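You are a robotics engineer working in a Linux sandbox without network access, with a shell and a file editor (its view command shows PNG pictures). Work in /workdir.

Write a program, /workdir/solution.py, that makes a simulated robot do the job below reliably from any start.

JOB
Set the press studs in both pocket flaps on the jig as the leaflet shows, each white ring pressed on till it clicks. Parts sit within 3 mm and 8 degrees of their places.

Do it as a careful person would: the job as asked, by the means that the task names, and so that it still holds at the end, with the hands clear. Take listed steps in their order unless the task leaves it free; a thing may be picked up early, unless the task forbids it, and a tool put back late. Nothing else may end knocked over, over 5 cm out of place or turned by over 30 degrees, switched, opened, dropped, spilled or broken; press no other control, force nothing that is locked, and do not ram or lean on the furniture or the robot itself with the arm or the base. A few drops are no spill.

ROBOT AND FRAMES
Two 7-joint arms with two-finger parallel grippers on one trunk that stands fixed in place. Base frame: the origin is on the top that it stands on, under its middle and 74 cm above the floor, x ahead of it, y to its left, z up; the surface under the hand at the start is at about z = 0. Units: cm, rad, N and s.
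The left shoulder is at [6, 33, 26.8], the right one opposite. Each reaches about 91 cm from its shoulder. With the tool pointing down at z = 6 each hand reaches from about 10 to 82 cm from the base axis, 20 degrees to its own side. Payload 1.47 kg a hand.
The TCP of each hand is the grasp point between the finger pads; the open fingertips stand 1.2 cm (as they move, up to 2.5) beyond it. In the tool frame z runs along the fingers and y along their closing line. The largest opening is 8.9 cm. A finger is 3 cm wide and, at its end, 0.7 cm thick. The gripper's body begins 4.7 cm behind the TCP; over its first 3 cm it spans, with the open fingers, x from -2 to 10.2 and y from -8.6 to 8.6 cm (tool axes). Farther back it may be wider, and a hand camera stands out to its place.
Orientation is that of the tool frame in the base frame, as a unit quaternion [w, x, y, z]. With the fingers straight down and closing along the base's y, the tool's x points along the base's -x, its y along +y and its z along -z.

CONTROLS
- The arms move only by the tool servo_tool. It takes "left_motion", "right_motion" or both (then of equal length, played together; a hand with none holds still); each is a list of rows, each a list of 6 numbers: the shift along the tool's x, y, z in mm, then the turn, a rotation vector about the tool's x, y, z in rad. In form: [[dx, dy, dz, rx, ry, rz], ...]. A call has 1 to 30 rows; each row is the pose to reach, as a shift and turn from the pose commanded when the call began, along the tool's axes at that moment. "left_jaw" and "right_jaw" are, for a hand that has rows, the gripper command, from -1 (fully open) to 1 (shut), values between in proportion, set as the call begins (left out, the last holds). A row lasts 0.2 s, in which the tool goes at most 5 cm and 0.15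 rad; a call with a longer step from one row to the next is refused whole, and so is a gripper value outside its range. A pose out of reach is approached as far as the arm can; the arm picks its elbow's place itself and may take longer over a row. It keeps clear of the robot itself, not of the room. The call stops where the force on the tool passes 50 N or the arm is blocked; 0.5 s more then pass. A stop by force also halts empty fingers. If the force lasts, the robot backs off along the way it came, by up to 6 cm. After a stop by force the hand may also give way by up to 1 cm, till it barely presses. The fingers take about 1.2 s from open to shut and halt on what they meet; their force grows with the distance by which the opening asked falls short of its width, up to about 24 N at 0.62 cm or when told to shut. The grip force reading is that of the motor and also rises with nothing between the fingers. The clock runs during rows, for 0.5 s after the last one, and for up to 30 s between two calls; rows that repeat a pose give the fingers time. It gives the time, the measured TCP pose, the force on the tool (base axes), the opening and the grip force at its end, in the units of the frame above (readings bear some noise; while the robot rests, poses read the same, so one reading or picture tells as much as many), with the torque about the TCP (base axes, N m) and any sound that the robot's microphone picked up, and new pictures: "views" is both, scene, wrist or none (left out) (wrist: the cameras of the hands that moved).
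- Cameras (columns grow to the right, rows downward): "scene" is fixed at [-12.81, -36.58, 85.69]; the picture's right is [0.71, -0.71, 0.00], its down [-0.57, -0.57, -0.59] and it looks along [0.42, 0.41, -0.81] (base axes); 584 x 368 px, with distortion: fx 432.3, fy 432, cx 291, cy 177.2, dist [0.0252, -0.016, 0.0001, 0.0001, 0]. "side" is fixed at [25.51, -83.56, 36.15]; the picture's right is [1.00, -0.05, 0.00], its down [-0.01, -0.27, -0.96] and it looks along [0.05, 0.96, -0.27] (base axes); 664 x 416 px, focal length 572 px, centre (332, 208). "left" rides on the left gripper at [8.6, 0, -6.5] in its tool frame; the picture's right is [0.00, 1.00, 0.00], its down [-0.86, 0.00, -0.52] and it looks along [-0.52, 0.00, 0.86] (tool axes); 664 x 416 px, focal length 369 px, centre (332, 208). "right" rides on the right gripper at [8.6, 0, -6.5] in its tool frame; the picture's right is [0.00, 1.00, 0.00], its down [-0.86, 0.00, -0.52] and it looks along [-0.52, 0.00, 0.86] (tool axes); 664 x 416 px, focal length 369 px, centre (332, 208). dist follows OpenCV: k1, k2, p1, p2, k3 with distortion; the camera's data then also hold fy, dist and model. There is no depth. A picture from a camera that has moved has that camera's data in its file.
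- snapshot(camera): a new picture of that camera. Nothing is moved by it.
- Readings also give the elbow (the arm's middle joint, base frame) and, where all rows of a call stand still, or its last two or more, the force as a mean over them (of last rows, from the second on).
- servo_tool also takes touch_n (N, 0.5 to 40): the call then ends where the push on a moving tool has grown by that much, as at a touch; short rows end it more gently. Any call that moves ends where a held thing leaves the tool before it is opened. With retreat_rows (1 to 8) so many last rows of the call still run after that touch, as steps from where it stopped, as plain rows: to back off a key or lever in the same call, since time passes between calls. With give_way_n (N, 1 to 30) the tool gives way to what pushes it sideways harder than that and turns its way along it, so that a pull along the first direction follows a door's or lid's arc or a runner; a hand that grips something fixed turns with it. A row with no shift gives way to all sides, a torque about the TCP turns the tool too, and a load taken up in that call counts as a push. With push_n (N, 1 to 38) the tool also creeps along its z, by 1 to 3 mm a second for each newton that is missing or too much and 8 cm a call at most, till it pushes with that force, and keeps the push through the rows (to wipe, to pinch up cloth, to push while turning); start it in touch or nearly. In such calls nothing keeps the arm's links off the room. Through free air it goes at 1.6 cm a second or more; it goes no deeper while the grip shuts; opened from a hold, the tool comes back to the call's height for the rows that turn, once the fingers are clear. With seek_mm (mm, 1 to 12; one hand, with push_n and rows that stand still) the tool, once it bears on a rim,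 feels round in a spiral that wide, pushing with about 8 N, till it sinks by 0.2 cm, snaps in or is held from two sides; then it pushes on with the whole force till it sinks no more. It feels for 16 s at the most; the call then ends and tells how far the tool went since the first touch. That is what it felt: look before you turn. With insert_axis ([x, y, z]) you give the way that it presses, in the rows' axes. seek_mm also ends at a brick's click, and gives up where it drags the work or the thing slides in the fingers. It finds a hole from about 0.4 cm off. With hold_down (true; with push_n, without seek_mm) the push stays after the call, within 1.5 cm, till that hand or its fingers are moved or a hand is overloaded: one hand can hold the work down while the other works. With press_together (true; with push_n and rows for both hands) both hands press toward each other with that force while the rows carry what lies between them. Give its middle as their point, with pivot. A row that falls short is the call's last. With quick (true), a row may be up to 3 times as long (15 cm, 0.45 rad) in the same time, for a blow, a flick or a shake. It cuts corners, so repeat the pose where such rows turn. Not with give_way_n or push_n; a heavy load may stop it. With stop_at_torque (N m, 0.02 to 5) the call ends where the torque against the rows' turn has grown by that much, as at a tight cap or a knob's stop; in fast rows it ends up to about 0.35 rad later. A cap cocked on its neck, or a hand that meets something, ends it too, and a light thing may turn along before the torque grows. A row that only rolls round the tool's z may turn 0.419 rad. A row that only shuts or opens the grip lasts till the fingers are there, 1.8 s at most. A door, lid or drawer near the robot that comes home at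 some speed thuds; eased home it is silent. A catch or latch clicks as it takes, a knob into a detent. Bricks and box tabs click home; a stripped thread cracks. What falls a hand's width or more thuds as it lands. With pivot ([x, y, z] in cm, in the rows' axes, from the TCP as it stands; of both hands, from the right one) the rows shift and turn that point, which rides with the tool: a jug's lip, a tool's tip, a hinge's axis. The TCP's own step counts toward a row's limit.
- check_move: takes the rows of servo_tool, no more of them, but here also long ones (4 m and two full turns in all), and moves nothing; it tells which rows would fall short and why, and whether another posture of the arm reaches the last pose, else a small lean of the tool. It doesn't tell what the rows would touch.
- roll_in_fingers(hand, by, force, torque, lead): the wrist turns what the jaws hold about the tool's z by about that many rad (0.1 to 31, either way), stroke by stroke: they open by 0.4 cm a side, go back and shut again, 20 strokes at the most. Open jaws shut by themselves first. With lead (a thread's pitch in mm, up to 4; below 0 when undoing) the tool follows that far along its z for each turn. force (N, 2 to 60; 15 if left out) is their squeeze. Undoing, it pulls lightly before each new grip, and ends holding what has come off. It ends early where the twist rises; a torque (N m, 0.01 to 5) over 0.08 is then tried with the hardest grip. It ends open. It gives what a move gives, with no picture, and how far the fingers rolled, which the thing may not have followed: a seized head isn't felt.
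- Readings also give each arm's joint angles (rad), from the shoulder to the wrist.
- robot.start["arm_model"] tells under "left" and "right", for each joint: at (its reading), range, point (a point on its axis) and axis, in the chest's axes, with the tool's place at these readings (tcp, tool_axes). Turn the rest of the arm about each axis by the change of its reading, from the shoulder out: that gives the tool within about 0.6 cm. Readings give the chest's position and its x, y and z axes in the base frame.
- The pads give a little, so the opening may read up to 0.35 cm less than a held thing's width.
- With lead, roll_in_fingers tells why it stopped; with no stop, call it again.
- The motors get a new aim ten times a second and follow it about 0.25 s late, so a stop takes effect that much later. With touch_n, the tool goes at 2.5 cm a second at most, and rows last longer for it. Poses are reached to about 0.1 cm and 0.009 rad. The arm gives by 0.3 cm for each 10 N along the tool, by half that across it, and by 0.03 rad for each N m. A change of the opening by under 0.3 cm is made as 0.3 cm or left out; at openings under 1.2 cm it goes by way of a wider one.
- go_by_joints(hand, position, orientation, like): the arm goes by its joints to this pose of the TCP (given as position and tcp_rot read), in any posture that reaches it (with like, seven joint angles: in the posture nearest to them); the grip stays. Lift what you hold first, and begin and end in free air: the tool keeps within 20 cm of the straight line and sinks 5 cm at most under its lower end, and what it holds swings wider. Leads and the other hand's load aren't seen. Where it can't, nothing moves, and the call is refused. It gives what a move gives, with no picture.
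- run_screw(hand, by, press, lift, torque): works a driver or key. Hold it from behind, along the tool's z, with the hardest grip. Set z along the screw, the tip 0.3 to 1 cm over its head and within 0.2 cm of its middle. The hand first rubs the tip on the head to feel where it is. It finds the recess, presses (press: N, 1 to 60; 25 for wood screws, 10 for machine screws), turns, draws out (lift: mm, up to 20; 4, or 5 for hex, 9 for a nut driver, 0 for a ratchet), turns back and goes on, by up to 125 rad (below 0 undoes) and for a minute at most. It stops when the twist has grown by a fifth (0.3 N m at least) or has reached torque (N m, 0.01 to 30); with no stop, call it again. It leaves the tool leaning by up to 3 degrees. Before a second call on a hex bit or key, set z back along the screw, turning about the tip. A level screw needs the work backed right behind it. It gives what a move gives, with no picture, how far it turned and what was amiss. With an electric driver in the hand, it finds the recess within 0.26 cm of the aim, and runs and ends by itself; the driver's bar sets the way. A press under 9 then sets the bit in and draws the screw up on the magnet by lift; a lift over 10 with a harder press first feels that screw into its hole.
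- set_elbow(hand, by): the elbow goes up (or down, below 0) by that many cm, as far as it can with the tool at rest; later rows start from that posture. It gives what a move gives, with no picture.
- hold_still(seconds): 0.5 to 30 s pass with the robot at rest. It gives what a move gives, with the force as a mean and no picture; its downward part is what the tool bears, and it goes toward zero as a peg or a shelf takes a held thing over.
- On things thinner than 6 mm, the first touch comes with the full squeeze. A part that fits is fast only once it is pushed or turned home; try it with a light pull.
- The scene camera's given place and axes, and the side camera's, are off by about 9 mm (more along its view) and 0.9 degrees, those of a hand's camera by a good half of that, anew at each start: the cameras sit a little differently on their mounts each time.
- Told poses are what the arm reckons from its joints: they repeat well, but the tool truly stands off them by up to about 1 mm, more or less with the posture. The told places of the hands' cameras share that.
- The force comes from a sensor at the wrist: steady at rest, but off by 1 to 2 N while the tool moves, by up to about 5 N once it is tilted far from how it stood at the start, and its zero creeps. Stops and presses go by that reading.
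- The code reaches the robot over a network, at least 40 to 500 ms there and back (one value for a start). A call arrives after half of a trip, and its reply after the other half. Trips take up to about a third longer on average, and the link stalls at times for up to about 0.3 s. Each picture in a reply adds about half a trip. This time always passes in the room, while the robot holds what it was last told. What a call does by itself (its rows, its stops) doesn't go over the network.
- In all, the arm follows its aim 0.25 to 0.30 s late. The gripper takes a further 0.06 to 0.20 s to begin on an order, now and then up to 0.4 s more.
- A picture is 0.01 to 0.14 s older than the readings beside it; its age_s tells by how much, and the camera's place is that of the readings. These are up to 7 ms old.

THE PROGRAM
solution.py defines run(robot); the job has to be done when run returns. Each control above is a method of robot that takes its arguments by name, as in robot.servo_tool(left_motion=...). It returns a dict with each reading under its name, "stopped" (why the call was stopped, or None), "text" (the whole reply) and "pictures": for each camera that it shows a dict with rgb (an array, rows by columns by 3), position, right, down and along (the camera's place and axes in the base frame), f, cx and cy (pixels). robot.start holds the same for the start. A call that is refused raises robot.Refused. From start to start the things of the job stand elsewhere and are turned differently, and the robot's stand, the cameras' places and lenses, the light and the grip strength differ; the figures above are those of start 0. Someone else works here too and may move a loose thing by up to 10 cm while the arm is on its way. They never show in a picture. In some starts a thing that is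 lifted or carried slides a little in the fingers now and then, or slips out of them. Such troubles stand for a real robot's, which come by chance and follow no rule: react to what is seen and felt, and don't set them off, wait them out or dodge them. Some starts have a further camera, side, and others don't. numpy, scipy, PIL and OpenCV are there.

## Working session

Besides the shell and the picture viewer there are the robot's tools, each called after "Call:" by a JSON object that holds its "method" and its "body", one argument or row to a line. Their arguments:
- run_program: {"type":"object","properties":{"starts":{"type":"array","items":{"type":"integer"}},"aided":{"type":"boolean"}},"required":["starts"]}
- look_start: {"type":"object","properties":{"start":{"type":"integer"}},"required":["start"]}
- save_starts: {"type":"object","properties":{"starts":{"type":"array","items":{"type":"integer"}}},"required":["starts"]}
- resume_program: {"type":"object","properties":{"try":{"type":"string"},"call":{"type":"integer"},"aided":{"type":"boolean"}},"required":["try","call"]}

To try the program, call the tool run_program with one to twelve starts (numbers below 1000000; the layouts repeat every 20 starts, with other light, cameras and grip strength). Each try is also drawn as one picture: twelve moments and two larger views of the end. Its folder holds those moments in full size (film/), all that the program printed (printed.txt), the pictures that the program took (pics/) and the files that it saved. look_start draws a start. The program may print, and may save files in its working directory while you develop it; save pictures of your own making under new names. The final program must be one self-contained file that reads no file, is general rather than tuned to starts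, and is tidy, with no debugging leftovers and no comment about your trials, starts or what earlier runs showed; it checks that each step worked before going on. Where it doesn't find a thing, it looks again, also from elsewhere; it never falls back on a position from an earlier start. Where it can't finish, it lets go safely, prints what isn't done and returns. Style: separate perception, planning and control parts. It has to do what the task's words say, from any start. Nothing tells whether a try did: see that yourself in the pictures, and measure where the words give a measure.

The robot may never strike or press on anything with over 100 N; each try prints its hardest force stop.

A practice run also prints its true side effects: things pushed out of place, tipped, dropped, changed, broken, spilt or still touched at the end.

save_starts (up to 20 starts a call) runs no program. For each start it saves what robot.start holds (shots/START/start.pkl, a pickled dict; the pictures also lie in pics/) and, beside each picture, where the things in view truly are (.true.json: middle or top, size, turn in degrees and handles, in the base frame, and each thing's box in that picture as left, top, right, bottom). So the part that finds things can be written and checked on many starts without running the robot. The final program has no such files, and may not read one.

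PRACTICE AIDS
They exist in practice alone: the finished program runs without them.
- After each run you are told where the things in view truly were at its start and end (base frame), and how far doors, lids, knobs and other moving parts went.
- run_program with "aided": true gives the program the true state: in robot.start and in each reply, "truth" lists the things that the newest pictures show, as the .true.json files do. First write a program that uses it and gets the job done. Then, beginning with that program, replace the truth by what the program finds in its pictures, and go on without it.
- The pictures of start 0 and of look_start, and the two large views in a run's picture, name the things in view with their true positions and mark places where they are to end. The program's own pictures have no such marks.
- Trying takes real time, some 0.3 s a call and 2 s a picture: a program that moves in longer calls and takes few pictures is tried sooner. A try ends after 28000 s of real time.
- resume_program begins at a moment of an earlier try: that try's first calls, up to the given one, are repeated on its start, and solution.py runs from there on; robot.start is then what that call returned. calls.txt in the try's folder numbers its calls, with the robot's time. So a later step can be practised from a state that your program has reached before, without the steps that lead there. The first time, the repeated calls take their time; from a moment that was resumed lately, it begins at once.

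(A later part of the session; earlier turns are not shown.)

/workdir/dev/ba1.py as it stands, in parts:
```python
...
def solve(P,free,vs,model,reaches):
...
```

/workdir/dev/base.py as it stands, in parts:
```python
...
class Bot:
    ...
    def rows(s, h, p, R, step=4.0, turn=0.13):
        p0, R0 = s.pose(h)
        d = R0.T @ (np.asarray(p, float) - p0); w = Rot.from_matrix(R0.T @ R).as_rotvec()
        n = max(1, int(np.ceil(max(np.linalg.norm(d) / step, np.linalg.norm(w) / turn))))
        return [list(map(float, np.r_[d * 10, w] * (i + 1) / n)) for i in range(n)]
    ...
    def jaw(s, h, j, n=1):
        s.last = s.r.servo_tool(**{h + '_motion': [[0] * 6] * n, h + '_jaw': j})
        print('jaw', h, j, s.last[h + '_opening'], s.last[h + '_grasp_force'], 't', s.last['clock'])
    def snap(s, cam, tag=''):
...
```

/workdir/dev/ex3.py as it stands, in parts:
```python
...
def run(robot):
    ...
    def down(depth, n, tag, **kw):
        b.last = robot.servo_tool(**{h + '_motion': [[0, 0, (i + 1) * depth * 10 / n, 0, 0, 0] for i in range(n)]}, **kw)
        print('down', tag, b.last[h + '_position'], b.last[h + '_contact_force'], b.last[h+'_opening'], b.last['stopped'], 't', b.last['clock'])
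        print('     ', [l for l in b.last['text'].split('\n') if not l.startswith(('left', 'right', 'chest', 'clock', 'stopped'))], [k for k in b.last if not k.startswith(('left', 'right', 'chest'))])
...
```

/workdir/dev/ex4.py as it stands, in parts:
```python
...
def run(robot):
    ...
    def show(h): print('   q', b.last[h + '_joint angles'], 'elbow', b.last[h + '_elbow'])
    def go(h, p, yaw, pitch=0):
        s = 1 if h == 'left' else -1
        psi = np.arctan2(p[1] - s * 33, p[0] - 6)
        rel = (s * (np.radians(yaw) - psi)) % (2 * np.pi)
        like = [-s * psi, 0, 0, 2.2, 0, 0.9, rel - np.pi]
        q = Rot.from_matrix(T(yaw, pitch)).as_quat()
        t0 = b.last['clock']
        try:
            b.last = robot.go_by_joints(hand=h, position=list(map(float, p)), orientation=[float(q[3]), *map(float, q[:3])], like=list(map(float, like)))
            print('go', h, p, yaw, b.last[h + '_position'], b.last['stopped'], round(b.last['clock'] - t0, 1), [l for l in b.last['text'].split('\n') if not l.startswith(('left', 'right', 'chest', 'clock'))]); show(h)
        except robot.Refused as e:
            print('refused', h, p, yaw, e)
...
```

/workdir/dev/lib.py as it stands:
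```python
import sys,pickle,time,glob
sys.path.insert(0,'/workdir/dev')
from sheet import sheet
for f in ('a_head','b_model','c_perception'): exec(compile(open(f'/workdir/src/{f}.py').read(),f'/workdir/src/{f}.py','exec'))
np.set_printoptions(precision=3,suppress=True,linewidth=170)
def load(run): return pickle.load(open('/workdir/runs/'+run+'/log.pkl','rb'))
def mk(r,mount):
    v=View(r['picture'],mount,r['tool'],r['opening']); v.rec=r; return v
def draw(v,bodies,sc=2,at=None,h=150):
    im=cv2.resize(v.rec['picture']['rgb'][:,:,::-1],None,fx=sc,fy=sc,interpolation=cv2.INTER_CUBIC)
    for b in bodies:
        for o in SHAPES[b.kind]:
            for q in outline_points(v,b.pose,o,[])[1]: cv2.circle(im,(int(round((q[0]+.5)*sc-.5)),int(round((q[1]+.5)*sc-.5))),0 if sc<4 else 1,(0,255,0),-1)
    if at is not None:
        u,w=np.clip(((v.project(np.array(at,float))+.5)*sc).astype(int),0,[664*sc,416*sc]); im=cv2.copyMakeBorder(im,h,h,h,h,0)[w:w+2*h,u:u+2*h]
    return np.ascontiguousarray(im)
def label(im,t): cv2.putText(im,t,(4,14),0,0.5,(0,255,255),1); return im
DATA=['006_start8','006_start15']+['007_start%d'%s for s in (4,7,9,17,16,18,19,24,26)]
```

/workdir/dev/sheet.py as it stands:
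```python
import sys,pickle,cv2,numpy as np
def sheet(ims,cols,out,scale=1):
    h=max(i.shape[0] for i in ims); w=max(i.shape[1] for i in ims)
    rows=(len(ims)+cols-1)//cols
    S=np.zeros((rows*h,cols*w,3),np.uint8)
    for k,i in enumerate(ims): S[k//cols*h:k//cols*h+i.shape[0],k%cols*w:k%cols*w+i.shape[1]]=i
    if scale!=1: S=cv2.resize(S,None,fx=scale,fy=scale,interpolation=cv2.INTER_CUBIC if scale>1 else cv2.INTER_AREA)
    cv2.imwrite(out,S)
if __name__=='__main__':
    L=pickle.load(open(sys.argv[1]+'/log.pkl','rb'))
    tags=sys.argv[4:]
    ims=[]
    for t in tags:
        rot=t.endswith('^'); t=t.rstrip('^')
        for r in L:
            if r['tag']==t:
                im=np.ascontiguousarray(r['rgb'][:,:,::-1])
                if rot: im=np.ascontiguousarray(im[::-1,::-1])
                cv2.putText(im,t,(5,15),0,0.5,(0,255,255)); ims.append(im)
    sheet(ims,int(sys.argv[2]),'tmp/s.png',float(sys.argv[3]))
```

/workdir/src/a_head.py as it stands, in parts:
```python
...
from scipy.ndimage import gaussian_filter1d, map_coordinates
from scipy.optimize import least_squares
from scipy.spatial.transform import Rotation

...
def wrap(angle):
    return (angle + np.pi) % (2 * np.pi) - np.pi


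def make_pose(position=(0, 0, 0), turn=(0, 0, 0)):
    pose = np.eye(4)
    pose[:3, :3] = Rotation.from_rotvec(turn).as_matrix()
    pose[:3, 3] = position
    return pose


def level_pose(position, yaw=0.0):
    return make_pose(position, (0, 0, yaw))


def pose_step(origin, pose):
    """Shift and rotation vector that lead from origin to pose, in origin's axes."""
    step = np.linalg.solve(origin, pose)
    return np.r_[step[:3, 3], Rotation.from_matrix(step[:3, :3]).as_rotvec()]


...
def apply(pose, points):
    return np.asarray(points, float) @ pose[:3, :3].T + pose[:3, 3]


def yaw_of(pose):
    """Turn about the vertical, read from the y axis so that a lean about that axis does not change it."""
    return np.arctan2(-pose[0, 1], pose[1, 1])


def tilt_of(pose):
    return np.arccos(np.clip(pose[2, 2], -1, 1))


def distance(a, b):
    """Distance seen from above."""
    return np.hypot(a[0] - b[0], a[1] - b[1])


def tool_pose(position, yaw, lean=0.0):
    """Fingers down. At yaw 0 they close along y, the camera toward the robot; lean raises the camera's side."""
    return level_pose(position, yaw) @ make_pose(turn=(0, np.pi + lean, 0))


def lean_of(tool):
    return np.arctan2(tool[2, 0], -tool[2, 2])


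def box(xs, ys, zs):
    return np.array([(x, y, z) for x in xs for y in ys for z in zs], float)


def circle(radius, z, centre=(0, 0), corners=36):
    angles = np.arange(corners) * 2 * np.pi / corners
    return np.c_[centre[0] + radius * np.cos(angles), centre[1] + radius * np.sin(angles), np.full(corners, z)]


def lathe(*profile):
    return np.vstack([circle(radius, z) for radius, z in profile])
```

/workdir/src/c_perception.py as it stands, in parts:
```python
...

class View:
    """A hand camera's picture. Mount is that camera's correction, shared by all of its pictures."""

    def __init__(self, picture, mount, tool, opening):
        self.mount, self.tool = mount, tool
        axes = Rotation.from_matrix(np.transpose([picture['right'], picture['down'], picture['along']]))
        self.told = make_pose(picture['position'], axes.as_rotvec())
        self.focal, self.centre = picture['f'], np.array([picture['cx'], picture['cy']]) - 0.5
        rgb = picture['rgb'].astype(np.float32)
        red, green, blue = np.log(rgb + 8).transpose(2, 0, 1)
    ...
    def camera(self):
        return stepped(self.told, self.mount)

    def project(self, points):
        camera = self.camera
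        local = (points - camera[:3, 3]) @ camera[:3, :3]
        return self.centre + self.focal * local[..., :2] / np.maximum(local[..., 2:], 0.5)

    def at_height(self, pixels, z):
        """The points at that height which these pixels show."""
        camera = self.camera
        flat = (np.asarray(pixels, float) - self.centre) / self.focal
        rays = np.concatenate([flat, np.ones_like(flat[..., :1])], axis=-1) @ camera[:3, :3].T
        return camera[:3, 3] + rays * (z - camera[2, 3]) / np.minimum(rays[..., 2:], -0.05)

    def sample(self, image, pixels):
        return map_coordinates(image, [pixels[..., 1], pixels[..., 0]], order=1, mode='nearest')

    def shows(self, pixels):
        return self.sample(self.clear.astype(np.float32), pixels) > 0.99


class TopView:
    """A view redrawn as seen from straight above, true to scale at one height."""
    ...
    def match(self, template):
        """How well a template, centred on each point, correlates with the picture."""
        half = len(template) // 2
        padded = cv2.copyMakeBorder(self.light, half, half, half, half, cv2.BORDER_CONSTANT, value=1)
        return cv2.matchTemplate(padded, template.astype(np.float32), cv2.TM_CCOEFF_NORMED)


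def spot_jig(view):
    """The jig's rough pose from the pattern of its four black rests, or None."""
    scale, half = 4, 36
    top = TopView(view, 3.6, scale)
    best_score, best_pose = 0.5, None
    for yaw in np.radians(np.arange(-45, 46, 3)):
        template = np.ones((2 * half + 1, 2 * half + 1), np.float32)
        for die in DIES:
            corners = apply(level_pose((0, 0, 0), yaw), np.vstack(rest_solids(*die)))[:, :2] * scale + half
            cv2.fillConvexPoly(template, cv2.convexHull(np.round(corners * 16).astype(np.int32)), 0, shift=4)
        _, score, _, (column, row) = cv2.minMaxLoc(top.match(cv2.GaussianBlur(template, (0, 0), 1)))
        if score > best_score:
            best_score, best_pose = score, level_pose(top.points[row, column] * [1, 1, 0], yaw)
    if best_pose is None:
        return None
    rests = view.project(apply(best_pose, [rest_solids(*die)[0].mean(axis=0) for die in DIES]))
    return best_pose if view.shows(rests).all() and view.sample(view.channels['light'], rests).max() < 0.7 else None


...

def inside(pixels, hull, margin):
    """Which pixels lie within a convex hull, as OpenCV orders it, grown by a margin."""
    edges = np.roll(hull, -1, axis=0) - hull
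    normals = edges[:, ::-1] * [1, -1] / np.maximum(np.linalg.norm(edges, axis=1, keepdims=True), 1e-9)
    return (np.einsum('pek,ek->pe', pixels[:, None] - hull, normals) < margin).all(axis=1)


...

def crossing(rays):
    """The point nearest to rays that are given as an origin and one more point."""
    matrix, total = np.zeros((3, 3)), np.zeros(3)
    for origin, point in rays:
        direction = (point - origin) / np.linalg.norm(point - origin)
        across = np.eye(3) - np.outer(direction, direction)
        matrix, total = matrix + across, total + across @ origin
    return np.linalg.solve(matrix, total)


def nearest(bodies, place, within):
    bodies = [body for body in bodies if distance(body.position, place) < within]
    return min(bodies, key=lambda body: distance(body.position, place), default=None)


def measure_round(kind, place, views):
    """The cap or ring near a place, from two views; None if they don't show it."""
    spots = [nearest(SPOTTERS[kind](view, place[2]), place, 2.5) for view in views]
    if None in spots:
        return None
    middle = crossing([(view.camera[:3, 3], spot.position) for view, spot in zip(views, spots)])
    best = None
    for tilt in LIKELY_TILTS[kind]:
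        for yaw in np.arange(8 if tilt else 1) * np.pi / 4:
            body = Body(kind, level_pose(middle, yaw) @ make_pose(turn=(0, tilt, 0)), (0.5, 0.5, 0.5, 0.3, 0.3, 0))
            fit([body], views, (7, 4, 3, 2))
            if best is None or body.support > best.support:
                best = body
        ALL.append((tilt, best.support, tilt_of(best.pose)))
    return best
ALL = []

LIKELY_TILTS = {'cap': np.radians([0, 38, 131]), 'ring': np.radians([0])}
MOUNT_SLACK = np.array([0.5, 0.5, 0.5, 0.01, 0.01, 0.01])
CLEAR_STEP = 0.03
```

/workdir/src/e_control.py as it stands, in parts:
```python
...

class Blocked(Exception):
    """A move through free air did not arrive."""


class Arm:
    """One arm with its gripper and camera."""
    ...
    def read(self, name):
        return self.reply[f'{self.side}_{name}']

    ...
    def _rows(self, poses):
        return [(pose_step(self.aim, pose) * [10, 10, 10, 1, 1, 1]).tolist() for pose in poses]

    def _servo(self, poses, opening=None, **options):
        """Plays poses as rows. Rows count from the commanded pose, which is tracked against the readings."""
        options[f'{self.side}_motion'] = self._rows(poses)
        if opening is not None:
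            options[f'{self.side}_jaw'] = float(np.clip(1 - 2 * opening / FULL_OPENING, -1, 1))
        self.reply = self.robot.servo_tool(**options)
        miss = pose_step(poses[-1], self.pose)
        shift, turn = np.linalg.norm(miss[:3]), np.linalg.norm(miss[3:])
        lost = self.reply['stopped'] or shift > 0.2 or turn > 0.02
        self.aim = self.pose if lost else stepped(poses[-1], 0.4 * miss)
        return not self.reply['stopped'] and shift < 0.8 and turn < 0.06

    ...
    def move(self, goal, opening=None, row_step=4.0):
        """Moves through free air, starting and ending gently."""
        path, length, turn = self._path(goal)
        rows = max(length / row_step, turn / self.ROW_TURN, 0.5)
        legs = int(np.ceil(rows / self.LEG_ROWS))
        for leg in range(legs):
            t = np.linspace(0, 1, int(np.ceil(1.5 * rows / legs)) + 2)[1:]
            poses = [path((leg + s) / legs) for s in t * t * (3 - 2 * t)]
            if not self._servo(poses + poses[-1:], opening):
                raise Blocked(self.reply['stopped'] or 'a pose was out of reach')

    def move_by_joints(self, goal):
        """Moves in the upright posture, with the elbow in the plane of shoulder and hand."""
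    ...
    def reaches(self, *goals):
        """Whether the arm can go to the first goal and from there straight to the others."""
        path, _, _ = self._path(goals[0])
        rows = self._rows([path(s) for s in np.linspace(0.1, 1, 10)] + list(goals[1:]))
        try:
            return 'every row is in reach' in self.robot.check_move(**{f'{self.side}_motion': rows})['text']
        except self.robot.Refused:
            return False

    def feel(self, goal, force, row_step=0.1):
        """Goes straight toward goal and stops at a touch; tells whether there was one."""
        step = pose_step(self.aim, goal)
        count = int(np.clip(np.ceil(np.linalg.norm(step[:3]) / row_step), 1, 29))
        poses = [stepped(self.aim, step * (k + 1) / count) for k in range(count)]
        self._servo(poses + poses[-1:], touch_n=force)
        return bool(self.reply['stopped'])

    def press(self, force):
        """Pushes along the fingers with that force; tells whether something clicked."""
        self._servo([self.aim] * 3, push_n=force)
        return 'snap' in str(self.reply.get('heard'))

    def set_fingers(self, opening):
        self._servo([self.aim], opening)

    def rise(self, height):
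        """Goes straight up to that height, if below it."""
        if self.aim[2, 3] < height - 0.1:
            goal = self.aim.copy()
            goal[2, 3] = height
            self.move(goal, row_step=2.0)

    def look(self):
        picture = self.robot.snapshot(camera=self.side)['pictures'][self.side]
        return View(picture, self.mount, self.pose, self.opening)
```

View /workdir/tmp/s.png

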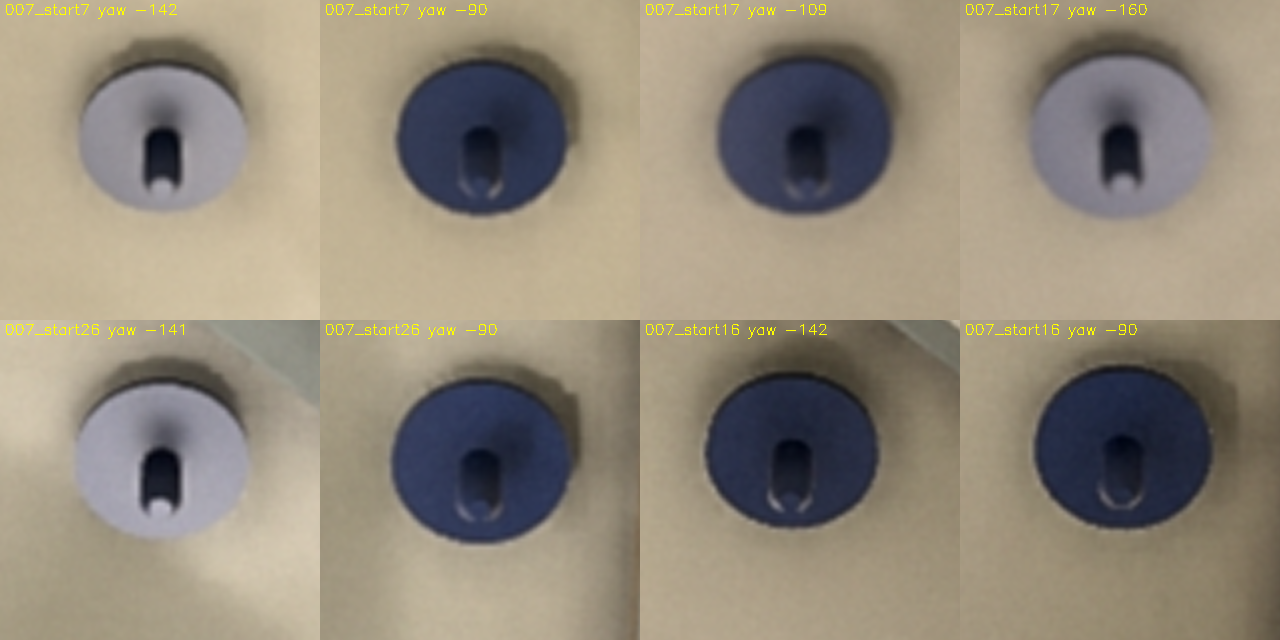

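```bash
cd /workdir && python3 - <<'E'
s=open('src/a_head.py').read()
s=s.replace("from scipy.optimize import least_squares\n","")
s=s.replace('''def tool_pose(position, yaw, lean=0.0):
    """Fingers down. At yaw 0 they close along y, the camera toward the robot; lean raises the camera's side."""
    return level_pose(position, yaw) @ make_pose(turn=(0, np.pi + lean, 0))


def lean_of(tool):
    return np.arctan2(tool[2, 0], -tool[2, 2])
''','''def tool_pose(position, yaw, lean=0.0, bank=0.0):
    """Fingers down. At yaw 0 they close along y, the camera toward the robot; lean raises the camera's side."""
    return level_pose(position, yaw) @ make_pose(turn=(bank, 0, 0)) @ make_pose(turn=(0, np.pi + lean, 0))


def lean_of(tool):
    return np.arctan2(tool[2, 0], -tool[2, 2])


def bank_of(tool):
    return np.arcsin(tool[2, 1])


def shifted(pose, shift):
    return make_pose(shift) @ pose


def at_least(pose, height):
    return shifted(pose, (0, 0, max(height - pose[2, 3], 0)))
''')
open('src/a_head.py','w').write(s)
E
cat > src/b_model.py <<'E'

# ======================================================================================================
# The things, by their dimensions
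# ======================================================================================================

FULL_OPENING = 8.89

# The jig's frame lies on the bench under the middle of its plate, x pointing from the dies to their stops.
BOARD_TOP, PLATE_TOP, DIE_TOP = 0.9, 2.3, 3.5
DIE_ROWS = (3.2, -5.2)
HOLE_SPAN = 3.2
DIES = [(x, y) for x in DIE_ROWS for y in (HOLE_SPAN, -HOLE_SPAN)]
FLAP_RAILS = [(11, 19), (11, -19)]

# A cap's frame lies in the middle of its head, z along the prong. A ring's lies in its middle, z toward the
# grooved face. A flap's lies in its middle, x toward the straight edge.
CAP_RADIUS, CAP_BOTTOM, CAP_FACE, CAP_TIP, PRONG_RADIUS = 0.99, -0.25, 0.08, 1.15, 0.24
RING_RADIUS, RING_HALF = 0.945, 0.39
FLAP_HALF_WIDTH, FLAP_HALF_LENGTH, FLAP_HALF, FLAP_HOLES = 2.935, 6.72, 0.12, -1.215
FLAP_CORNERS = [(x, side * y) for side in (1, -1)
                for x, y in ((FLAP_HALF_WIDTH, FLAP_HALF_LENGTH), (-0.165, FLAP_HALF_LENGTH), (-FLAP_HALF_WIDTH, 3.81))]

UNDERSIDE = {'cap': -CAP_BOTTOM, 'ring': RING_HALF, 'flap': FLAP_HALF}
SEAT_HEIGHT = {'cap': 3.55, 'ring': 4.28, 'flap': 3.74}


class Outline:
    """Convex solids whose common outline shows as a step in a colour channel.

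    Polarity is +1 where the channel is higher outside, -1 where it is higher inside, 0 where it may be either.
    """

    def __init__(self, solids, channel, polarity):
        self.solids, self.channel, self.polarity = solids, channel, polarity


def rest_solids(x, y):
    ys = np.sign(y) * np.array([3.0, 6.38])
    return [box((x + 2.79, x + 4.32), ys, (PLATE_TOP, 3.58)), box((x + 4.32, x + 4.78), ys, (PLATE_TOP, 4.1))]


def prong_solid(foot):
    return lathe((PRONG_RADIUS, foot), (PRONG_RADIUS, 0.85), (0.1, CAP_TIP))


SHAPES = {
    'jig': ([Outline(rest_solids(*die), 'light', 1) for die in DIES]
            + [Outline([circle(1.3, DIE_TOP, die)], 'light', 0) for die in DIES]),
    'cap': [Outline([lathe((0.3, CAP_BOTTOM), (0.7, -0.19), (CAP_RADIUS, -0.08), (CAP_RADIUS, CAP_FACE)),
                     prong_solid(CAP_FACE)], 'blue', -1)],
    'prong': [Outline([prong_solid(0.3)], 'blue', -1)],
    'ring': [Outline([lathe((RING_RADIUS, -RING_HALF), (RING_RADIUS, 0.31), (0.87, RING_HALF))], 'light', 0),
             Outline([circle(0.69, RING_HALF)], 'light', 1),
             Outline([circle(0.40, 0.28)], 'light', -1),
             Outline([circle(0.275, 0.28)], 'light', 1)],
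    'flap': ([Outline([np.array([(x, y, z) for x, y in FLAP_CORNERS for z in (-FLAP_HALF, FLAP_HALF)])], 'red', -1)]
             + [Outline([circle(0.27, 0, (FLAP_HOLES, y))], 'red', 1) for y in (HOLE_SPAN, -HOLE_SPAN)]),
}


def fingertip_reach(opening):
    """How far the fingertips stand beyond the TCP."""
    return np.interp(opening, [0, 0.8, 2, 3.1, 4.4, 5.8, 7.3, 8.9], [2.43, 2.49, 2.5, 2.45, 2.35, 2.13, 1.76, 1.23])


class Body:
    """A thing at a pose. Slack tells how far the pose may be off, along and about its own axes."""

    def __init__(self, kind, pose, slack=(0, 0, 0, 0, 0, 0), support=0.0):
        self.kind, self.pose, self.slack, self.support = kind, pose, np.array(slack, float), support

    @property
    def position(self):
        return self.pose[:3, 3]

    @property
    def solids(self):
        return [apply(self.pose, solid) for solid in SHAPES[self.kind][0].solids]

E
python3 - <<'E'
s=open('/workdir/src/c_perception.py').read()
a=s.index('def spot_jig'); b=s.index('def inside(')
s=s[:a]+'''def spot_jig(view, flaps):
    """The jig's rough pose from the dark pattern of its rests and of the flaps on it (in its frame), or None."""
    scale, half = 4, 36
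    top = TopView(view, 3.6, scale)
    patches = [(flap.solids[0], 0.3) for flap in flaps] + [(np.vstack(rest_solids(*die)), 0) for die in DIES]
    best_score, best_pose = 0.5, None
    for yaw in np.radians(np.arange(-45, 46, 3)):
        template = np.ones((2 * half + 1, 2 * half + 1), np.float32)
        for points, shade in patches:
            corners = apply(level_pose((0, 0, 0), yaw), points)[:, :2] * scale + half
            cv2.fillConvexPoly(template, cv2.convexHull(np.round(corners * 16).astype(np.int32)), shade, shift=4)
        _, score, _, (column, row) = cv2.minMaxLoc(top.match(cv2.GaussianBlur(template, (0, 0), 1)))
        if score > best_score:
            best_score, best_pose = score, level_pose(top.points[row, column] * [1, 1, 0], yaw)
    if best_pose is None:
        return None
    rests = view.project(apply(best_pose, [rest_solids(*die)[0].mean(axis=0) for die in DIES]))
    return best_pose if view.shows(rests).all() and view.sample(view.channels['light'], rests).max() < 0.85 else None


def blobs(view, channel, level, z):
    """The rims of a colour's patches, as points at that height."""
    mask = (cv2.GaussianBlur(view.channels[channel], (0, 0), 1) > level) & (view.clear > 0)
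    mask = cv2.morphologyEx(mask.astype(np.uint8), cv2.MORPH_CLOSE, np.ones((5, 5), np.uint8))
    contours = cv2.findContours(mask, cv2.RETR_EXTERNAL, cv2.CHAIN_APPROX_NONE)[0]
    return [view.at_height(contour[:, 0], z)[:, :2].astype(np.float32) for contour in contours if len(contour) >= 12]


def spot_caps(view, z):
    """Blue patches of a cap's size. The lower level catches a cap that glare has made pale."""
    caps = []
    for level, least_area in ((0.27, 0.6), (0.17, 1.5)):
        for rim in blobs(view, 'blue', level, z):
            moments = cv2.moments(rim)
            if least_area < moments['m00'] < 5.5 and np.ptp(rim, axis=0).max() < 3.6:
                middle = (moments['m10'] / moments['m00'], moments['m01'] / moments['m00'], z)
                if nearest(caps, middle, 1.5) is None:
                    caps.append(Body('cap', level_pose(middle)))
    return caps


def spot_flaps(view, z):
    """Large red patches; their support is the share of a flap that they cover."""
    flaps = []
    for rim in blobs(view, 'red', 0.75, z):
        share = cv2.contourArea(rim) / 71
        if 0.2 < share < 1.4:
            middle, size, angle = cv2.minAreaRect(rim)
            yaw = np.radians(angle) + (np.pi / 2 if size[0] > size[1] else 0)
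            flaps.append(Body('flap', level_pose((*middle, z), yaw), support=share))
    return flaps


def spot_rings(view, z):
    """Rings by their concentric bands; their support is the likeness."""
    scale, half = 12, 14
    top = TopView(view, z + RING_HALF, scale)
    radius = np.hypot(*np.mgrid[-half:half + 1, -half:half + 1]) / scale
    template = np.select([radius < 0.27, radius < 0.42, radius < 0.69, radius < 0.96], [0.1, 0.9, 0.65, 1.0], 0.45)
    score = top.match(cv2.GaussianBlur(template, (0, 0), 0.8)) * top.shown
    peaks = (score == cv2.dilate(score, np.ones((15, 15), np.uint8))) & (score > 0.55)
    return [Body('ring', level_pose(point - [0, 0, RING_HALF]), support=likeness)
            for point, likeness in zip(top.points[peaks], score[peaks])]


SPOTTERS = {'cap': spot_caps, 'flap': spot_flaps, 'ring': spot_rings}


def nearest(bodies, place, within):
    bodies = [body for body in bodies if distance(body.position, place) < within]
    return min(bodies, key=lambda body: distance(body.position, place), default=None)


'''+s[b:]
s=s[:s.index('def crossing')]
s=s.replace("class View:","""MOUNT_SLACK = np.array([0.5, 0.5, 0.5, 0.01, 0.01, 0.01])
JIG_SLACK = (1, 1, 0, 0, 0, 0.1)
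CLEAR_STEP = 0.03
LIKELY_TILTS = {'cap': np.radians([0, 38, 131]), 'ring': np.radians([0, 30])}


class View:""")
s+='''def crossing(rays):
    """The point nearest to rays that are given as an origin and one more point."""
    matrix, total = np.zeros((3, 3)), np.zeros(3)
    for origin, point in rays:
        direction = (point - origin) / np.linalg.norm(point - origin)
        across = np.eye(3) - np.outer(direction, direction)
        matrix, total = matrix + across, total + across @ origin
    return np.linalg.solve(matrix, total)


def measure(spots, views):
    """The pose of a loose thing that was spotted in each of the views; None if no pose explains them."""
    kind = spots[0].kind
    if kind == 'flap':
        pose = max(spots, key=lambda spot: spot.support).pose
        bodies = [Body(kind, pose @ level_pose((0, 0, 0), yaw), (1, 1, 1, 0.1, 0.1, 0.2)) for yaw in (0, np.pi)]
        reaches = (30, 20, 12, 7, 4, 2)
    else:
        middle = crossing([(view.camera[:3, 3], spot.position) for view, spot in zip(views, spots)])
        bodies = [Body(kind, level_pose(middle, yaw) @ make_pose(turn=(0, tilt, 0)), (0.5, 0.5, 0.5, 0.3, 0.3, 0))
                  for tilt in LIKELY_TILTS[kind] for yaw in np.arange(8 if tilt else 1) * np.pi / 4]
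        reaches = (7, 4, 3, 2)
    for body in bodies:
        fit([body], views, reaches)
    best = max(bodies, key=lambda body: body.support)
    return best if best.support > 0.6 else None


def refind(kind, pose, views, slack, reach=6, covers=()):
    """The thing as it is seen at about that pose."""
    body = Body(kind, pose, slack)
    fit([body], views, (reach, (reach + 2) // 2, 3, 2), covers)
    return body

'''
open('/workdir/src/c_perception.py','w').write(s)
E
cat > src/d_planning.py <<'E'

# ======================================================================================================
# Planning
# ======================================================================================================

SIDES = {'right': -1, 'left': 1}
EASY_ROLL, MOST_ROLL = 2.2, 2.75
CARRY_HEIGHT = 9.0
SURVEY_HEIGHT, SURVEY_LEAN = 26.0, 0.54
UPRIGHT = np.radians(12)
MOST_RELEASE_LEAN = np.radians(57)

# Where the camera looks straight down from (x, y, tool yaw): over the bench, and in the jig's frame.
BENCH_STATIONS = [(37, -5, 0), (37, -20, 0), (32, 8, -1.0), (45, -5, -2.6), (27, -12, 0), (27, 10, -1.6)]
JIG_STATIONS = [(10, 0, 0), (-7, 0, 0), (0, 20, -1.6), (12, 0, -2.6), (5, -20, 0), (-8, 15, -2.4), (-6, -14, -1.6),
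                (15, 18, -1.6), (15, -18, -1.6)]
# Views of the jig (turn from its front, offset of the TCP beyond it, height).
CALIBRATION_VIEWS = [(2.6, 0, 15), (2.6, 5, 10), (1.3, 3, 11), (0, 5, 10), (0, 0, 16)]
INSPECTION_VIEWS = [(0, 1.5, 15), (1.3, 1.5, 15)]


def shoulder(side):
    return np.array([6.0, 33.0 * SIDES[side]])


def bearing(side, position):
    x, y = np.asarray(position)[:2] - shoulder(side)
    return np.arctan2(y, x)


def wrist_roll(side, position, yaw):
    """About the last joint's angle. It ends at pi, where the camera points at the arm's own shoulder."""
    return wrap(SIDES[side] * (yaw - bearing(side, position)) - np.pi)


def yaw_for_roll(side, position, roll):
    return bearing(side, position) + SIDES[side] * (roll + np.pi)


def easy_yaw(side, position, yaw):
    roll = wrist_roll(side, position, yaw)
    return yaw if abs(roll) < EASY_ROLL else yaw_for_roll(side, position, -EASY_ROLL)


def upright_joints(side, tool):
    position = tool[:3, 3]
    return [float(-SIDES[side] * bearing(side, position)), 0, 0, 2.2, 0, 0.9,
            float(wrist_roll(side, position, yaw_of(tool)))]


def sides_for(place):
    """The arms in the order in which to try them there."""
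    return sorted(SIDES, key=lambda side: not 19.8 < distance(place, shoulder(side)) < 70.5)


def arc_path(side, start, goal, last_joint):
    """A way round the shoulder that keeps the last joint in its range: a function on 0..1, its length, its turn."""
    def polar(tool):
        position = tool[:3, 3]
        return np.array([distance(position, shoulder(side)), bearing(side, position), position[2],
                         wrist_roll(side, position, yaw_of(tool)), lean_of(tool), bank_of(tool)])

    first = polar(start)
    first[3] = last_joint + wrap(first[3] - last_joint)
    change = polar(goal) - first

    def path(share):
        radius, angle, z, roll, lean, bank = first + share * change
        position = np.r_[shoulder(side) + radius * np.array([np.cos(angle), np.sin(angle)]), z]
        return tool_pose(position, yaw_for_roll(side, position, roll), lean, bank)

    length = np.linalg.norm([change[0], (first[0] + max(change[0], 0)) * change[1], change[2]])
    return path, length, np.linalg.norm([change[1] + SIDES[side] * change[3], change[4], change[5]])


def view_pose(side, place, yaw, beyond, height, lean=0.0):
    """The tool at that height and so far beyond the place, as seen from its camera."""
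    position = np.r_[place[:2], height]
    for _ in range(3):
        yaw = easy_yaw(side, position, yaw)
        position = np.array([place[0] + beyond * np.cos(yaw), place[1] + beyond * np.sin(yaw), height])
    return tool_pose(position, yaw, lean)


def survey_pose(side, place, yaw):
    return view_pose(side, place, -SIDES[side] * yaw, 4.0, SURVEY_HEIGHT, SURVEY_LEAN)


def park_pose(side):
    return tool_pose((38, 27 * SIDES[side], 50), SIDES[side])


def gripper_points(*openings):
    """Points on the fingers at each opening, and on the hand, its camera and the wrist, in the tool's frame."""
    across = np.linspace(-1.5, 1.5, 7)
    parts = [box(np.linspace(-2, 10.2, 5), np.linspace(0, 8.6, 4), (-4.7, -7.7)), box((11.5,), (0, 3), (-6.5, -10))]
    for opening in openings:
        tip, inner = fingertip_reach(opening), opening / 2
        parts += [box(across, (inner, inner + 0.35, inner + 0.7), (tip,)), box(across, (inner + 0.8,), (tip - 1.2,)),
                  box(across, (inner + 1.4,), (tip - 2.4,)), box((-1.8, 0, 1.8), (inner + 2.6,), (-1.5,))]
    half = np.vstack(parts)
    return np.vstack([half, half * [1, -1, 1]] + [circle(5.5, z, corners=12) for z in (-9, -15, -21, -27)])


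class Site:
    """What stands on the bench, as upright blocks with rounded corners."""

    # In the jig's frame: x, y, half length, half width, radius around that, top.
    FIXED = ([(5, 0, 16, 30, 0, BOARD_TOP), (0, 0, 7.9, 7.6, 0.8, PLATE_TOP)]
             + [(x, y, 0, 0, 1.3, DIE_TOP) for x, y in DIES]
             + [(x + 3.55, np.sign(y) * 4.69, 0.77, 1.69, 0, 3.58) for x, y in DIES]
             + [(x + 4.55, np.sign(y) * 4.69, 0.23, 1.69, 0, 4.15) for x, y in DIES]
             + [(x, y, 0, 0, 0.8, 1.7) for x in (-5.5, 0.5) for y in (15.5, 21.5)]
             + [(x, y, 0, 0, 0.6, 1.5) for x in (-5.5, 0.5) for y in (-15.5, -21.5)]
             + [(x + 0.6, y + end, 2.3, 0.6, 0, 2.3) for x, y in FLAP_RAILS for end in (-4.7, 4.7)])
    # In the base frame: the trunk and the arms' columns.
    ROBOT = [(0, 0, 0, 0, 6.2, 90), (4, 0, 3.5, 3.5, 0, 90)] + [(*shoulder(side), 0, 0, 7, 30) for side in SIDES]
    # The leaflet leans back from behind the board.
    LEAFLET_FOOT, LEAFLET_SLOPE, LEAFLET_HALF_WIDTH = 22.3, 0.73, 27
    LOOSE = {'cap': (0, 0, 1.1, CAP_TIP), 'ring': (0, 0, 1.1, RING_HALF),
             'flap': (FLAP_HALF_WIDTH, FLAP_HALF_LENGTH, 0.1, FLAP_HALF)}

    def __init__(self, jig, things=()):
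        self.jig = jig
        blocks = [(*apply(jig, (x, y, 0))[:2], yaw_of(jig), *size) for x, y, *size in self.FIXED]
        blocks += [(x, y, 0, *size) for x, y, *size in self.ROBOT]
        for thing in things:
            *size, top = self.LOOSE[thing.kind]
            blocks.append((*thing.position[:2], yaw_of(thing.pose), *size, thing.position[2] + top))
        self.blocks = np.array(blocks, float).T

    def _beside(self, points):
        """How far each point is from each block, seen from above."""
        x, y, yaw, half_length, half_width, radius, _ = self.blocks
        dx, dy = points[:, :1] - x, points[:, 1:2] - y
        along = np.abs(dx * np.cos(yaw) + dy * np.sin(yaw)) - half_length
        across = np.abs(dy * np.cos(yaw) - dx * np.sin(yaw)) - half_width
        return np.hypot(np.maximum(along, 0), np.maximum(across, 0)) - radius

    def _before_leaflet(self, points):
        x, y, z = apply(np.linalg.inv(self.jig), points).T
        return np.maximum(0.8 * (self.LEAFLET_FOOT + self.LEAFLET_SLOPE * z - x), np.abs(y) - self.LEAFLET_HALF_WIDTH)

    def height(self, points):
        return np.where(self._beside(np.atleast_2d(points)) <= 0, self.blocks[6], 0).max(axis=1)

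    def clearance(self, points):
        gaps = np.maximum(self._beside(points), points[:, 2:] - self.blocks[6])
        return min(gaps.min(), points[:, 2].min(), self._before_leaflet(points).min())

    def may_hold(self, place):
        """Whether a loose thing can lie there: not where the leaflet's drawings or the robot are."""
        ground = np.array([[place[0], place[1], 0.0]])
        return self._before_leaflet(ground)[0] > 0 and self.height(ground)[0] < 10

    def free_places(self, near, radius=3.0):
        """Flat, empty places on and before the board, the nearest first."""
        grid = apply(self.jig, box(np.arange(-17, 18, 1.5), np.arange(-26, 27, 1.5), (0,)))
        patch = np.vstack([circle(radius * share, 0, corners=16) for share in (0.3, 0.65, 1)])
        heights = self.height((grid[:, None] + patch).reshape(-1, 3)).reshape(len(grid), -1)
        grid[:, 2] = heights.max(axis=1)
        flat = grid[(np.ptp(heights, axis=1) == 0) & (grid[:, 2] <= BOARD_TOP)]
        return sorted(flat, key=lambda place: distance(place, near))


class Grasp:
    """The tool's pose, the opening to come with, the one to ask for, and the width of what is then held."""

    def __init__(self, tool, opening, squeeze, width, cost):
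        self.tool, self.opening, self.squeeze, self.width, self.cost = tool, opening, squeeze, width, cost


def pinch(point, yaw, lean, ahead, depth, width, bank=0.0):
    """The tool pose that has the point between its pads, so far toward the camera and so far in from the tips."""
    return tool_pose(point, yaw, lean, bank) @ make_pose((-ahead, 0, depth - fingertip_reach(width)))


ALL_YAWS = np.radians(np.arange(-180, 180, 10))


def prong_grasps(cap):
    """Pinches on the prong, off centre so that the camera still sees the head."""
    width = 2 * PRONG_RADIUS
    return [Grasp(pinch(apply(cap.pose, (0, 0, 0.6)), yaw, 0, ahead, depth, width), opening, 0, width, cost)
            for ahead, depth, opening, cost in ((0.8, 0.37, 1.6, 0), (1.05, 0.3, 1.3, 2), (0.3, 0.3, 1.3, 4))
            for yaw in ALL_YAWS]


def wall_grasps(ring):
    width = 2 * RING_RADIUS
    return [Grasp(pinch(ring.position, yaw, 0, ahead, depth, width), opening, 0, width, cost)
            for ahead, depth, opening, cost in ((0, 0.17, 3.0, 0), (0.7, 0.1, 2.5, 3), (0, 0, 2.5, 4))
            for yaw in ALL_YAWS]


def edge_grasps(flap):
    """Light pinches across the flap's width."""
    width = 2 * FLAP_HALF_WIDTH
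    tools = [flap.pose @ tool_pose((0, 0, 0), yaw) for yaw in (-np.pi / 2, np.pi / 2)]
    return [Grasp(pinch(flap.position, yaw_of(tool), lean_of(tool), ahead, depth, width, bank_of(tool)),
                  opening, width - 0.23, width, cost + 2 * abs(ahead))
            for depth, opening, cost in ((0.55, 7.2, 0), (0.3, 6.6, 2), (0.03, 6.6, 5))
            for ahead in (0, 1, -1, 2, -2) for tool in tools]


def rim_grasps(thing):
    """Pinches on the level diameter of a tilted cap or ring, about which the hand can then right it."""
    width = 2 * (CAP_RADIUS if thing.kind == 'cap' else RING_RADIUS)
    facing = np.arctan2(thing.pose[1, 2], thing.pose[0, 2])
    if tilt_of(thing.pose) < np.radians(55):
        ways = [(yaw, 0, ahead, cost) for yaw in (facing, facing + np.pi)
                for ahead, cost in ((0, 0), (0.6, 0.3), (-0.6, 0.3), (1.0, 1), (-1.0, 1))]
    else:
        ways = [(facing + np.pi, np.radians(lean), ahead, cost)
                for lean, ahead, cost in ((-15, -0.1, 0), (-15, 0.4, 1), (-12, -0.5, 1), (-15, 1.0, 3), (-8, -1.0, 4))]
    return [Grasp(pinch(thing.position, yaw + skew, lean, ahead, depth, width), opening, 0, width, cost + 8 * abs(skew))
            for yaw, lean, ahead, cost in ways for skew in (0, 0.15, -0.15, 0.3, -0.3)
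            for depth, opening in ((0.35, 2.8), (0.22, 2.6))]


def is_upright(thing):
    return thing.kind == 'flap' or tilt_of(thing.pose) < UPRIGHT


def turning_cost(side, tool, now):
    """Grows with the wrist's way to this pose and near its end stop; infinite beyond it."""
    roll = wrist_roll(side, tool[:3, 3], yaw_of(tool))
    if abs(roll) > MOST_ROLL:
        return np.inf
    return abs(roll - wrist_roll(side, now[:3, 3], yaw_of(now))) + 4 * max(abs(roll) - EASY_ROLL, 0)


def ranked(costs, choices):
    return [choices[k] for k in np.argsort(costs, kind='stable') if np.isfinite(costs[k])]


def plan_grasps(site, side, now, thing):
    """The ways to take the thing that touch nothing else, the best first."""
    by_kind = {'cap': prong_grasps, 'ring': wall_grasps, 'flap': edge_grasps}
    grasps = by_kind[thing.kind](thing) if is_upright(thing) else rim_grasps(thing)
    costs = []
    for grasp in grasps:
        points = gripper_points(grasp.opening, (grasp.opening + grasp.width) / 2, grasp.width)
        gap = site.clearance(apply(grasp.tool, points))
        crowding = 20 * max(0.35 - gap, 0) if gap > 0.03 else np.inf
        costs.append(grasp.cost + crowding + turning_cost(side, grasp.tool, now))
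    return ranked(costs, grasps)


def plan_looks(site, side, now, place, height, opening, taken):
    """Poses over the place whose cameras stand well apart from the views taken, the nearest first."""
    tools = [tool_pose((place[0], place[1], place[2] + height), yaw) for yaw in ALL_YAWS]
    points = gripper_points(opening)
    return ranked([turning_cost(side, tool, now)
                   if site.clearance(apply(tool, points)) > 1 and all(
                       abs(wrap(yaw_of(tool) - yaw_of(view.tool))) > 0.75 for view in taken) else np.inf
                   for tool in tools], tools)


def tool_for(pose, grip):
    """The tool pose that brings a thing, held at grip in the tool's frame, to that pose."""
    return pose @ np.linalg.inv(grip)


def plan_set_downs(site, side, now, kind, grip, opening):
    """Tool poses from which a held cap or ring drops onto a free place as upright as the hand can turn it."""
    axis = grip[:3, 2]
    lean = np.clip(wrap(np.arctan2(axis[0], -axis[2]) + np.radians(30)) - np.radians(30), 0, None)
    lean = min(lean, MOST_RELEASE_LEAN) if abs(axis[0]) > 0.8 or axis[2] > 0 else 0.0
    points = np.vstack([gripper_points(opening), *Body(kind, grip).solids])
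    tools, costs = [], []
    for place in [p for p in site.free_places(now[:3, 3]) if 24 < distance(p, shoulder(side)) < 64][:60:2]:
        for yaw in ALL_YAWS[::2]:
            tool = tool_pose(place, yaw, lean) @ make_pose(-grip[:3, 3])
            tool[2, 3] += place[2] + 0.12 - apply(tool, points)[:, 2].min()
            hand = apply(tool, points)
            if site.clearance(hand) > 0.1 and site.clearance(hand[points[:, 2] < -4]) > 1.2:
                outward = lean * abs(wrist_roll(side, place, yaw))
                tools.append(tool)
                costs.append(0.1 * distance(place, now[:3, 3]) + turning_cost(side, tool, now) + 3 * outward)
    return ranked(costs, tools)

E
python3 - <<'E'
s=open('/workdir/src/e_control.py').read()
s=s.replace('''class Blocked(Exception):
    """A move through free air did not arrive."""
''','''class Setback(Exception):
    """A step did not work out; the job looks at how things stand and tries again."""
''').replace("raise Blocked(","raise Setback(")
s=s.replace('''        return [(pose_step(self.aim, pose) * [10, 10, 10, 1, 1, 1]).tolist() for pose in poses]
''','''        rows, last_turn = [], np.zeros(3)
        for pose in poses:
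            shift, turn = np.split(pose_step(self.aim, pose), 2)
            other_way = turn * (1 - 2 * np.pi / max(np.linalg.norm(turn), 1e-9))
            last_turn = min(turn, other_way, key=lambda option: np.linalg.norm(option - last_turn))
            rows.append([*(10 * shift).tolist(), *last_turn.tolist()])
        return rows
''') if False else s.replace('''        return [(pose_step(self.aim, pose) * [10, 10, 10, 1, 1, 1]).tolist() for pose in poses]
''','''        rows, last_turn = [], np.zeros(3)
        for pose in poses:
            shift, turn = np.split(pose_step(self.aim, pose), 2)
            if turn @ last_turn < -1:
                turn = turn * (1 - 2 * np.pi / np.linalg.norm(turn))
            rows.append([*(10 * shift).tolist(), *turn.tolist()])
            last_turn = turn
        return rows
''')
s=s.replace('''        if self.aim[2, 3] < height - 0.1:
            goal = self.aim.copy()
            goal[2, 3] = height
            self.move(goal, row_step=2.0)
''','''        if self.aim[2, 3] < height - 0.1:
            self.move(at_least(self.aim, height), row_step=1.5)
''')
open('/workdir/src/e_control.py','w').write(s)
E
cat > src/f_job.py <<'E'

# ======================================================================================================
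# The job
# ======================================================================================================

MOST_ROUNDS = 40
MOST_SETBACKS_IN_A_ROW = 8
TOUCH = 3.0
LOOK_OPENING = {'cap': 1.6, 'ring': 3.0, 'flap': 7.2}
LOOK_HEIGHT = {'cap': 8.0, 'ring': 7.5, 'flap': 11.0}
SEAT_SLACK = {'cap': (0.2, 0.2, 0.2, 0.1, 0.1, 0), 'ring': (0.2, 0.2, 0.3, 0.1, 0.1, 0),
              'flap': (0.2, 0.2, 0.3, 0.05, 0.05, 0.05)}
HELD_SLACK = {'cap': (0.3, 0.05, 0.05, 0, 0.03, 0), 'ring': (0.3, 0.05, 0.1, 0, 0.05, 0),
              'flap': (0.1, 0.5, 0.3, 0.1, 0.03, 0.03)}


class Slot:
    """A place on the jig that is to take a cap, a flap or a ring."""

    def __init__(self, kind, x, y):
        self.kind, self.row, self.done = kind, x, False
        self.local = make_pose((x - FLAP_HOLES * (kind == 'flap'), y, SEAT_HEIGHT[kind]))
        side = '' if kind == 'flap' else ' left' if y > 0 else ' right'
        self.name = f"the {'far' if x == max(DIE_ROWS) else 'near'}{side} {kind}"


class Job:
    def __init__(self, robot):
        self.arms = {side: Arm(robot, side) for side in SIDES}
        self.arm = self.arms['right']
        self.jig = None
        self.caps = [Slot('cap', *die) for die in DIES]
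        self.flaps = [Slot('flap', x, 0) for x in DIE_ROWS]
        self.rings = [Slot('ring', *die) for die in DIES]
        self.slots = self.caps + self.flaps + self.rings
        self.loose = []
        self.misses = []
        self.held, self.grasp = None, None

    # --- The course of the job ---

    def do(self):
        self.arms['left'].move_by_joints(park_pose('left'))
        self.arm.move_by_joints(survey_pose('right', BENCH_STATIONS[0], 0))
        setbacks = 0
        for _ in range(MOST_ROUNDS):
            try:
                self.free_hand()
                self.inspect_jig()
                slot = next((slot for slot in self.slots if not slot.done), None)
                if slot is None:
                    return
                self.work_on(slot)
                setbacks = 0
            except Setback as setback:
                print(f'Trying again: {setback}')
                setbacks += 1
                if setbacks >= MOST_SETBACKS_IN_A_ROW:
                    return

    def work_on(self, slot):
        if slot.kind == 'ring' and self.ring_on_prong(slot):
            self.press_with_fingertips(slot)
            return
        self.fetch(slot.kind)
        {'cap': self.seat_cap, 'flap': self.lay_flap, 'ring': self.set_ring}[slot.kind](slot)

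    def withdraw(self):
        try:
            self.free_hand()
        except Setback:
            self.arm.feel(shifted(self.arm.aim, (0, 0, -self.arm.aim[2, 3])), TOUCH, 0.3)
            self.let_go()
        self.arm.rise(SURVEY_HEIGHT)

    # --- Getting about ---

    def seat(self, slot):
        return self.jig @ slot.local

    def seated(self, *kinds):
        return [Body(slot.kind, self.seat(slot)) for slot in self.slots if slot.done and slot.kind in kinds]

    def site(self, without=None):
        things = [thing for thing in self.loose if without is None or thing is not nearest(
            [other for other in self.loose if other.kind == without.kind], without.position, 4)]
        return Site(self.jig, things + self.seated(*SPOTTERS))

    def travel(self, goal, opening=None):
        """Goes to a pose at a safe height. A wide turn is made over the jig, where there is room for it."""
        arm = self.arm
        arm.rise(CARRY_HEIGHT)
        rolls = [wrist_roll(arm.side, tool[:3, 3], yaw_of(tool)) for tool in (arm.aim, goal)]
        if self.jig is not None and abs(rolls[1] - rolls[0]) > 1:
            path, _, _ = arc_path(arm.side, arm.aim, goal, rolls[0])
            site, points = self.site(), gripper_points(arm.opening)
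            if any(site.clearance(apply(path(share), points)) < 0.8 for share in np.linspace(0.1, 0.9, 17)):
                hub = np.r_[self.jig[:2, 3], max(arm.aim[2, 3], goal[2, 3]) + 2]
                for roll in np.clip(rolls, -EASY_ROLL, EASY_ROLL):
                    arm.move(tool_pose(hub, yaw_for_roll(arm.side, hub, roll)))
        arm.move(goal, opening)

    def use(self, side):
        """Makes that arm the working one, with the other out of its way."""
        if side == self.arm.side:
            return
        self.travel(view_pose(self.arm.side, self.jig[:3, 3], SIDES[self.arm.side], 0, 22))
        self.arm.move_by_joints(park_pose(self.arm.side))
        self.arm = self.arms[side]
        self.arm.move_by_joints(view_pose(side, self.jig[:3, 3], SIDES[side], 0, 22))
        self.view_jig()

    # --- Looking at the jig ---

    def find_jig(self):
        flaps = [Body('flap', slot.local) for slot in self.flaps if slot.done]
        self.jig = None
        for *place, yaw in BENCH_STATIONS:
            station = survey_pose(self.arm.side, place, yaw)
            if self.arm.reaches(station):
                self.travel(station, LOOK_OPENING['cap'])
                view = self.arm.look()
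                pose = spot_jig(view, flaps)
                if pose is not None:
                    self.jig = refind('jig', pose, [view], JIG_SLACK).pose if not flaps else pose
                    return
        raise Setback('the jig was not found')

    def view_jig(self):
        """Takes views of the jig and updates its pose. An arm's first views also calibrate its camera."""
        arm = self.arm
        for attempt in range(2):
            if attempt or self.jig is None:
                self.find_jig()
            plan = INSPECTION_VIEWS if arm.calibrated else CALIBRATION_VIEWS
            tools = [view_pose(arm.side, self.jig[:3, 3], yaw_of(self.jig) + SIDES[arm.side] * turn, beyond, height)
                     for turn, beyond, height in plan]
            if turning_cost(arm.side, tools[-1], arm.aim) < turning_cost(arm.side, tools[0], arm.aim):
                tools.reverse()
            views = []
            for tool in tools:
                self.travel(tool, LOOK_OPENING['cap'])
                views.append(arm.look())
            jig = Body('jig', self.jig, JIG_SLACK)
            flaps = [Body('flap', flap.pose, (1, 1, 0, 0, 0, 0.1)) for flap in self.seated('flap')]
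            wide = attempt or not arm.calibrated
            fit([jig] + flaps, views, (20, 14, 8, 5, 3, 2) if wide else (8, 4, 3, 2),
                self.seated('ring'), None if arm.calibrated else arm.mount)
            if jig.support > 0.55:
                self.jig, arm.calibrated = jig.pose, True
                return views
        raise Setback('the jig was not seen clearly')

    def sits(self, slot, views):
        seat = self.seat(slot)
        thing = refind(slot.kind, seat, views, SEAT_SLACK[slot.kind])
        miss = pose_step(seat, thing.pose)
        return (thing.support > 0.55 and np.hypot(*miss[:2]) < 0.18 and abs(miss[2]) < 0.18
                and np.linalg.norm(miss[3:]) < (0.05 if slot.kind == 'flap' else 0.14))

    def prong(self, ring_slot, views, covers=()):
        """The prong that stands through the flap there, or None."""
        cap = self.caps[self.rings.index(ring_slot)]
        prong = refind('prong', self.seat(cap), views, (0.15, 0.15, 0, 0, 0, 0), 5, covers)
        return prong if prong.support > 0.5 and distance(prong.position, self.seat(cap)[:3, 3]) < 0.3 else None

    def inspect_jig(self):
        """Updates which slots are filled. A ring counts once it has clicked; it and its flap hide the cap."""
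        views = self.view_jig()
        for flap in self.flaps:
            studs = [(cap, ring) for cap, ring in zip(self.caps, self.rings) if cap.row == flap.row]
            flap.done = self.sits(flap, views) and (
                flap.done or all(ring.done or self.prong(ring, views) for _, ring in studs))
            for cap, ring in studs:
                cap.done = ring.done or flap.done or self.sits(cap, views)
        self.jig_views = views

    def ring_on_prong(self, slot):
        seat = self.seat(slot)
        ring = refind('ring', shifted(seat, (0, 0, 0.2)), self.jig_views, SEAT_SLACK['ring'], 8)
        miss = pose_step(seat, ring.pose)
        return ring.support > 0.55 and np.hypot(*miss[:2]) < 0.2 and miss[2] < 0.6 and tilt_of(ring.pose) < 0.25

    # --- Finding and taking loose things ---

    def spot_loose(self, view):
        """The loose things in a view, each at the height of what it seems to lie on."""
        site, things = Site(self.jig, self.seated('flap')), []
        for kind, spotter in SPOTTERS.items():
            for thing in spotter(view, BOARD_TOP + UNDERSIDE[kind]):
                pixel = view.project(thing.position)
                points = [view.at_height(pixel, z + UNDERSIDE[kind]) for z in np.arange(4.2, -0.05, -0.1)]
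                lying = [point for point, z in zip(points, site.height(np.array(points)))
                         if point[2] - UNDERSIDE[kind] < z + 0.05]
                thing.pose[:3, 3] = lying[0]
                if kind == 'flap' and thing.position[2] < 2.4:
                    thing.pose[:3, 3] = view.at_height(pixel, 2.4)
                if site.may_hold(thing.position) and not nearest(self.seated(kind), thing.position,
                                                                 3 if kind == 'flap' else 1):
                    things.append(thing)
        return things

    def search(self, kind):
        """Yields loose things of a kind from one station after the other, those on the jig first."""
        for x, y, yaw in JIG_STATIONS:
            station = survey_pose(self.arm.side, apply(self.jig, (x, y, 0)), yaw)
            if not self.arm.reaches(station):
                continue
            self.travel(station, LOOK_OPENING['cap'])
            self.loose = self.spot_loose(self.arm.look())
            things = [thing for thing in self.loose if thing.kind == kind]
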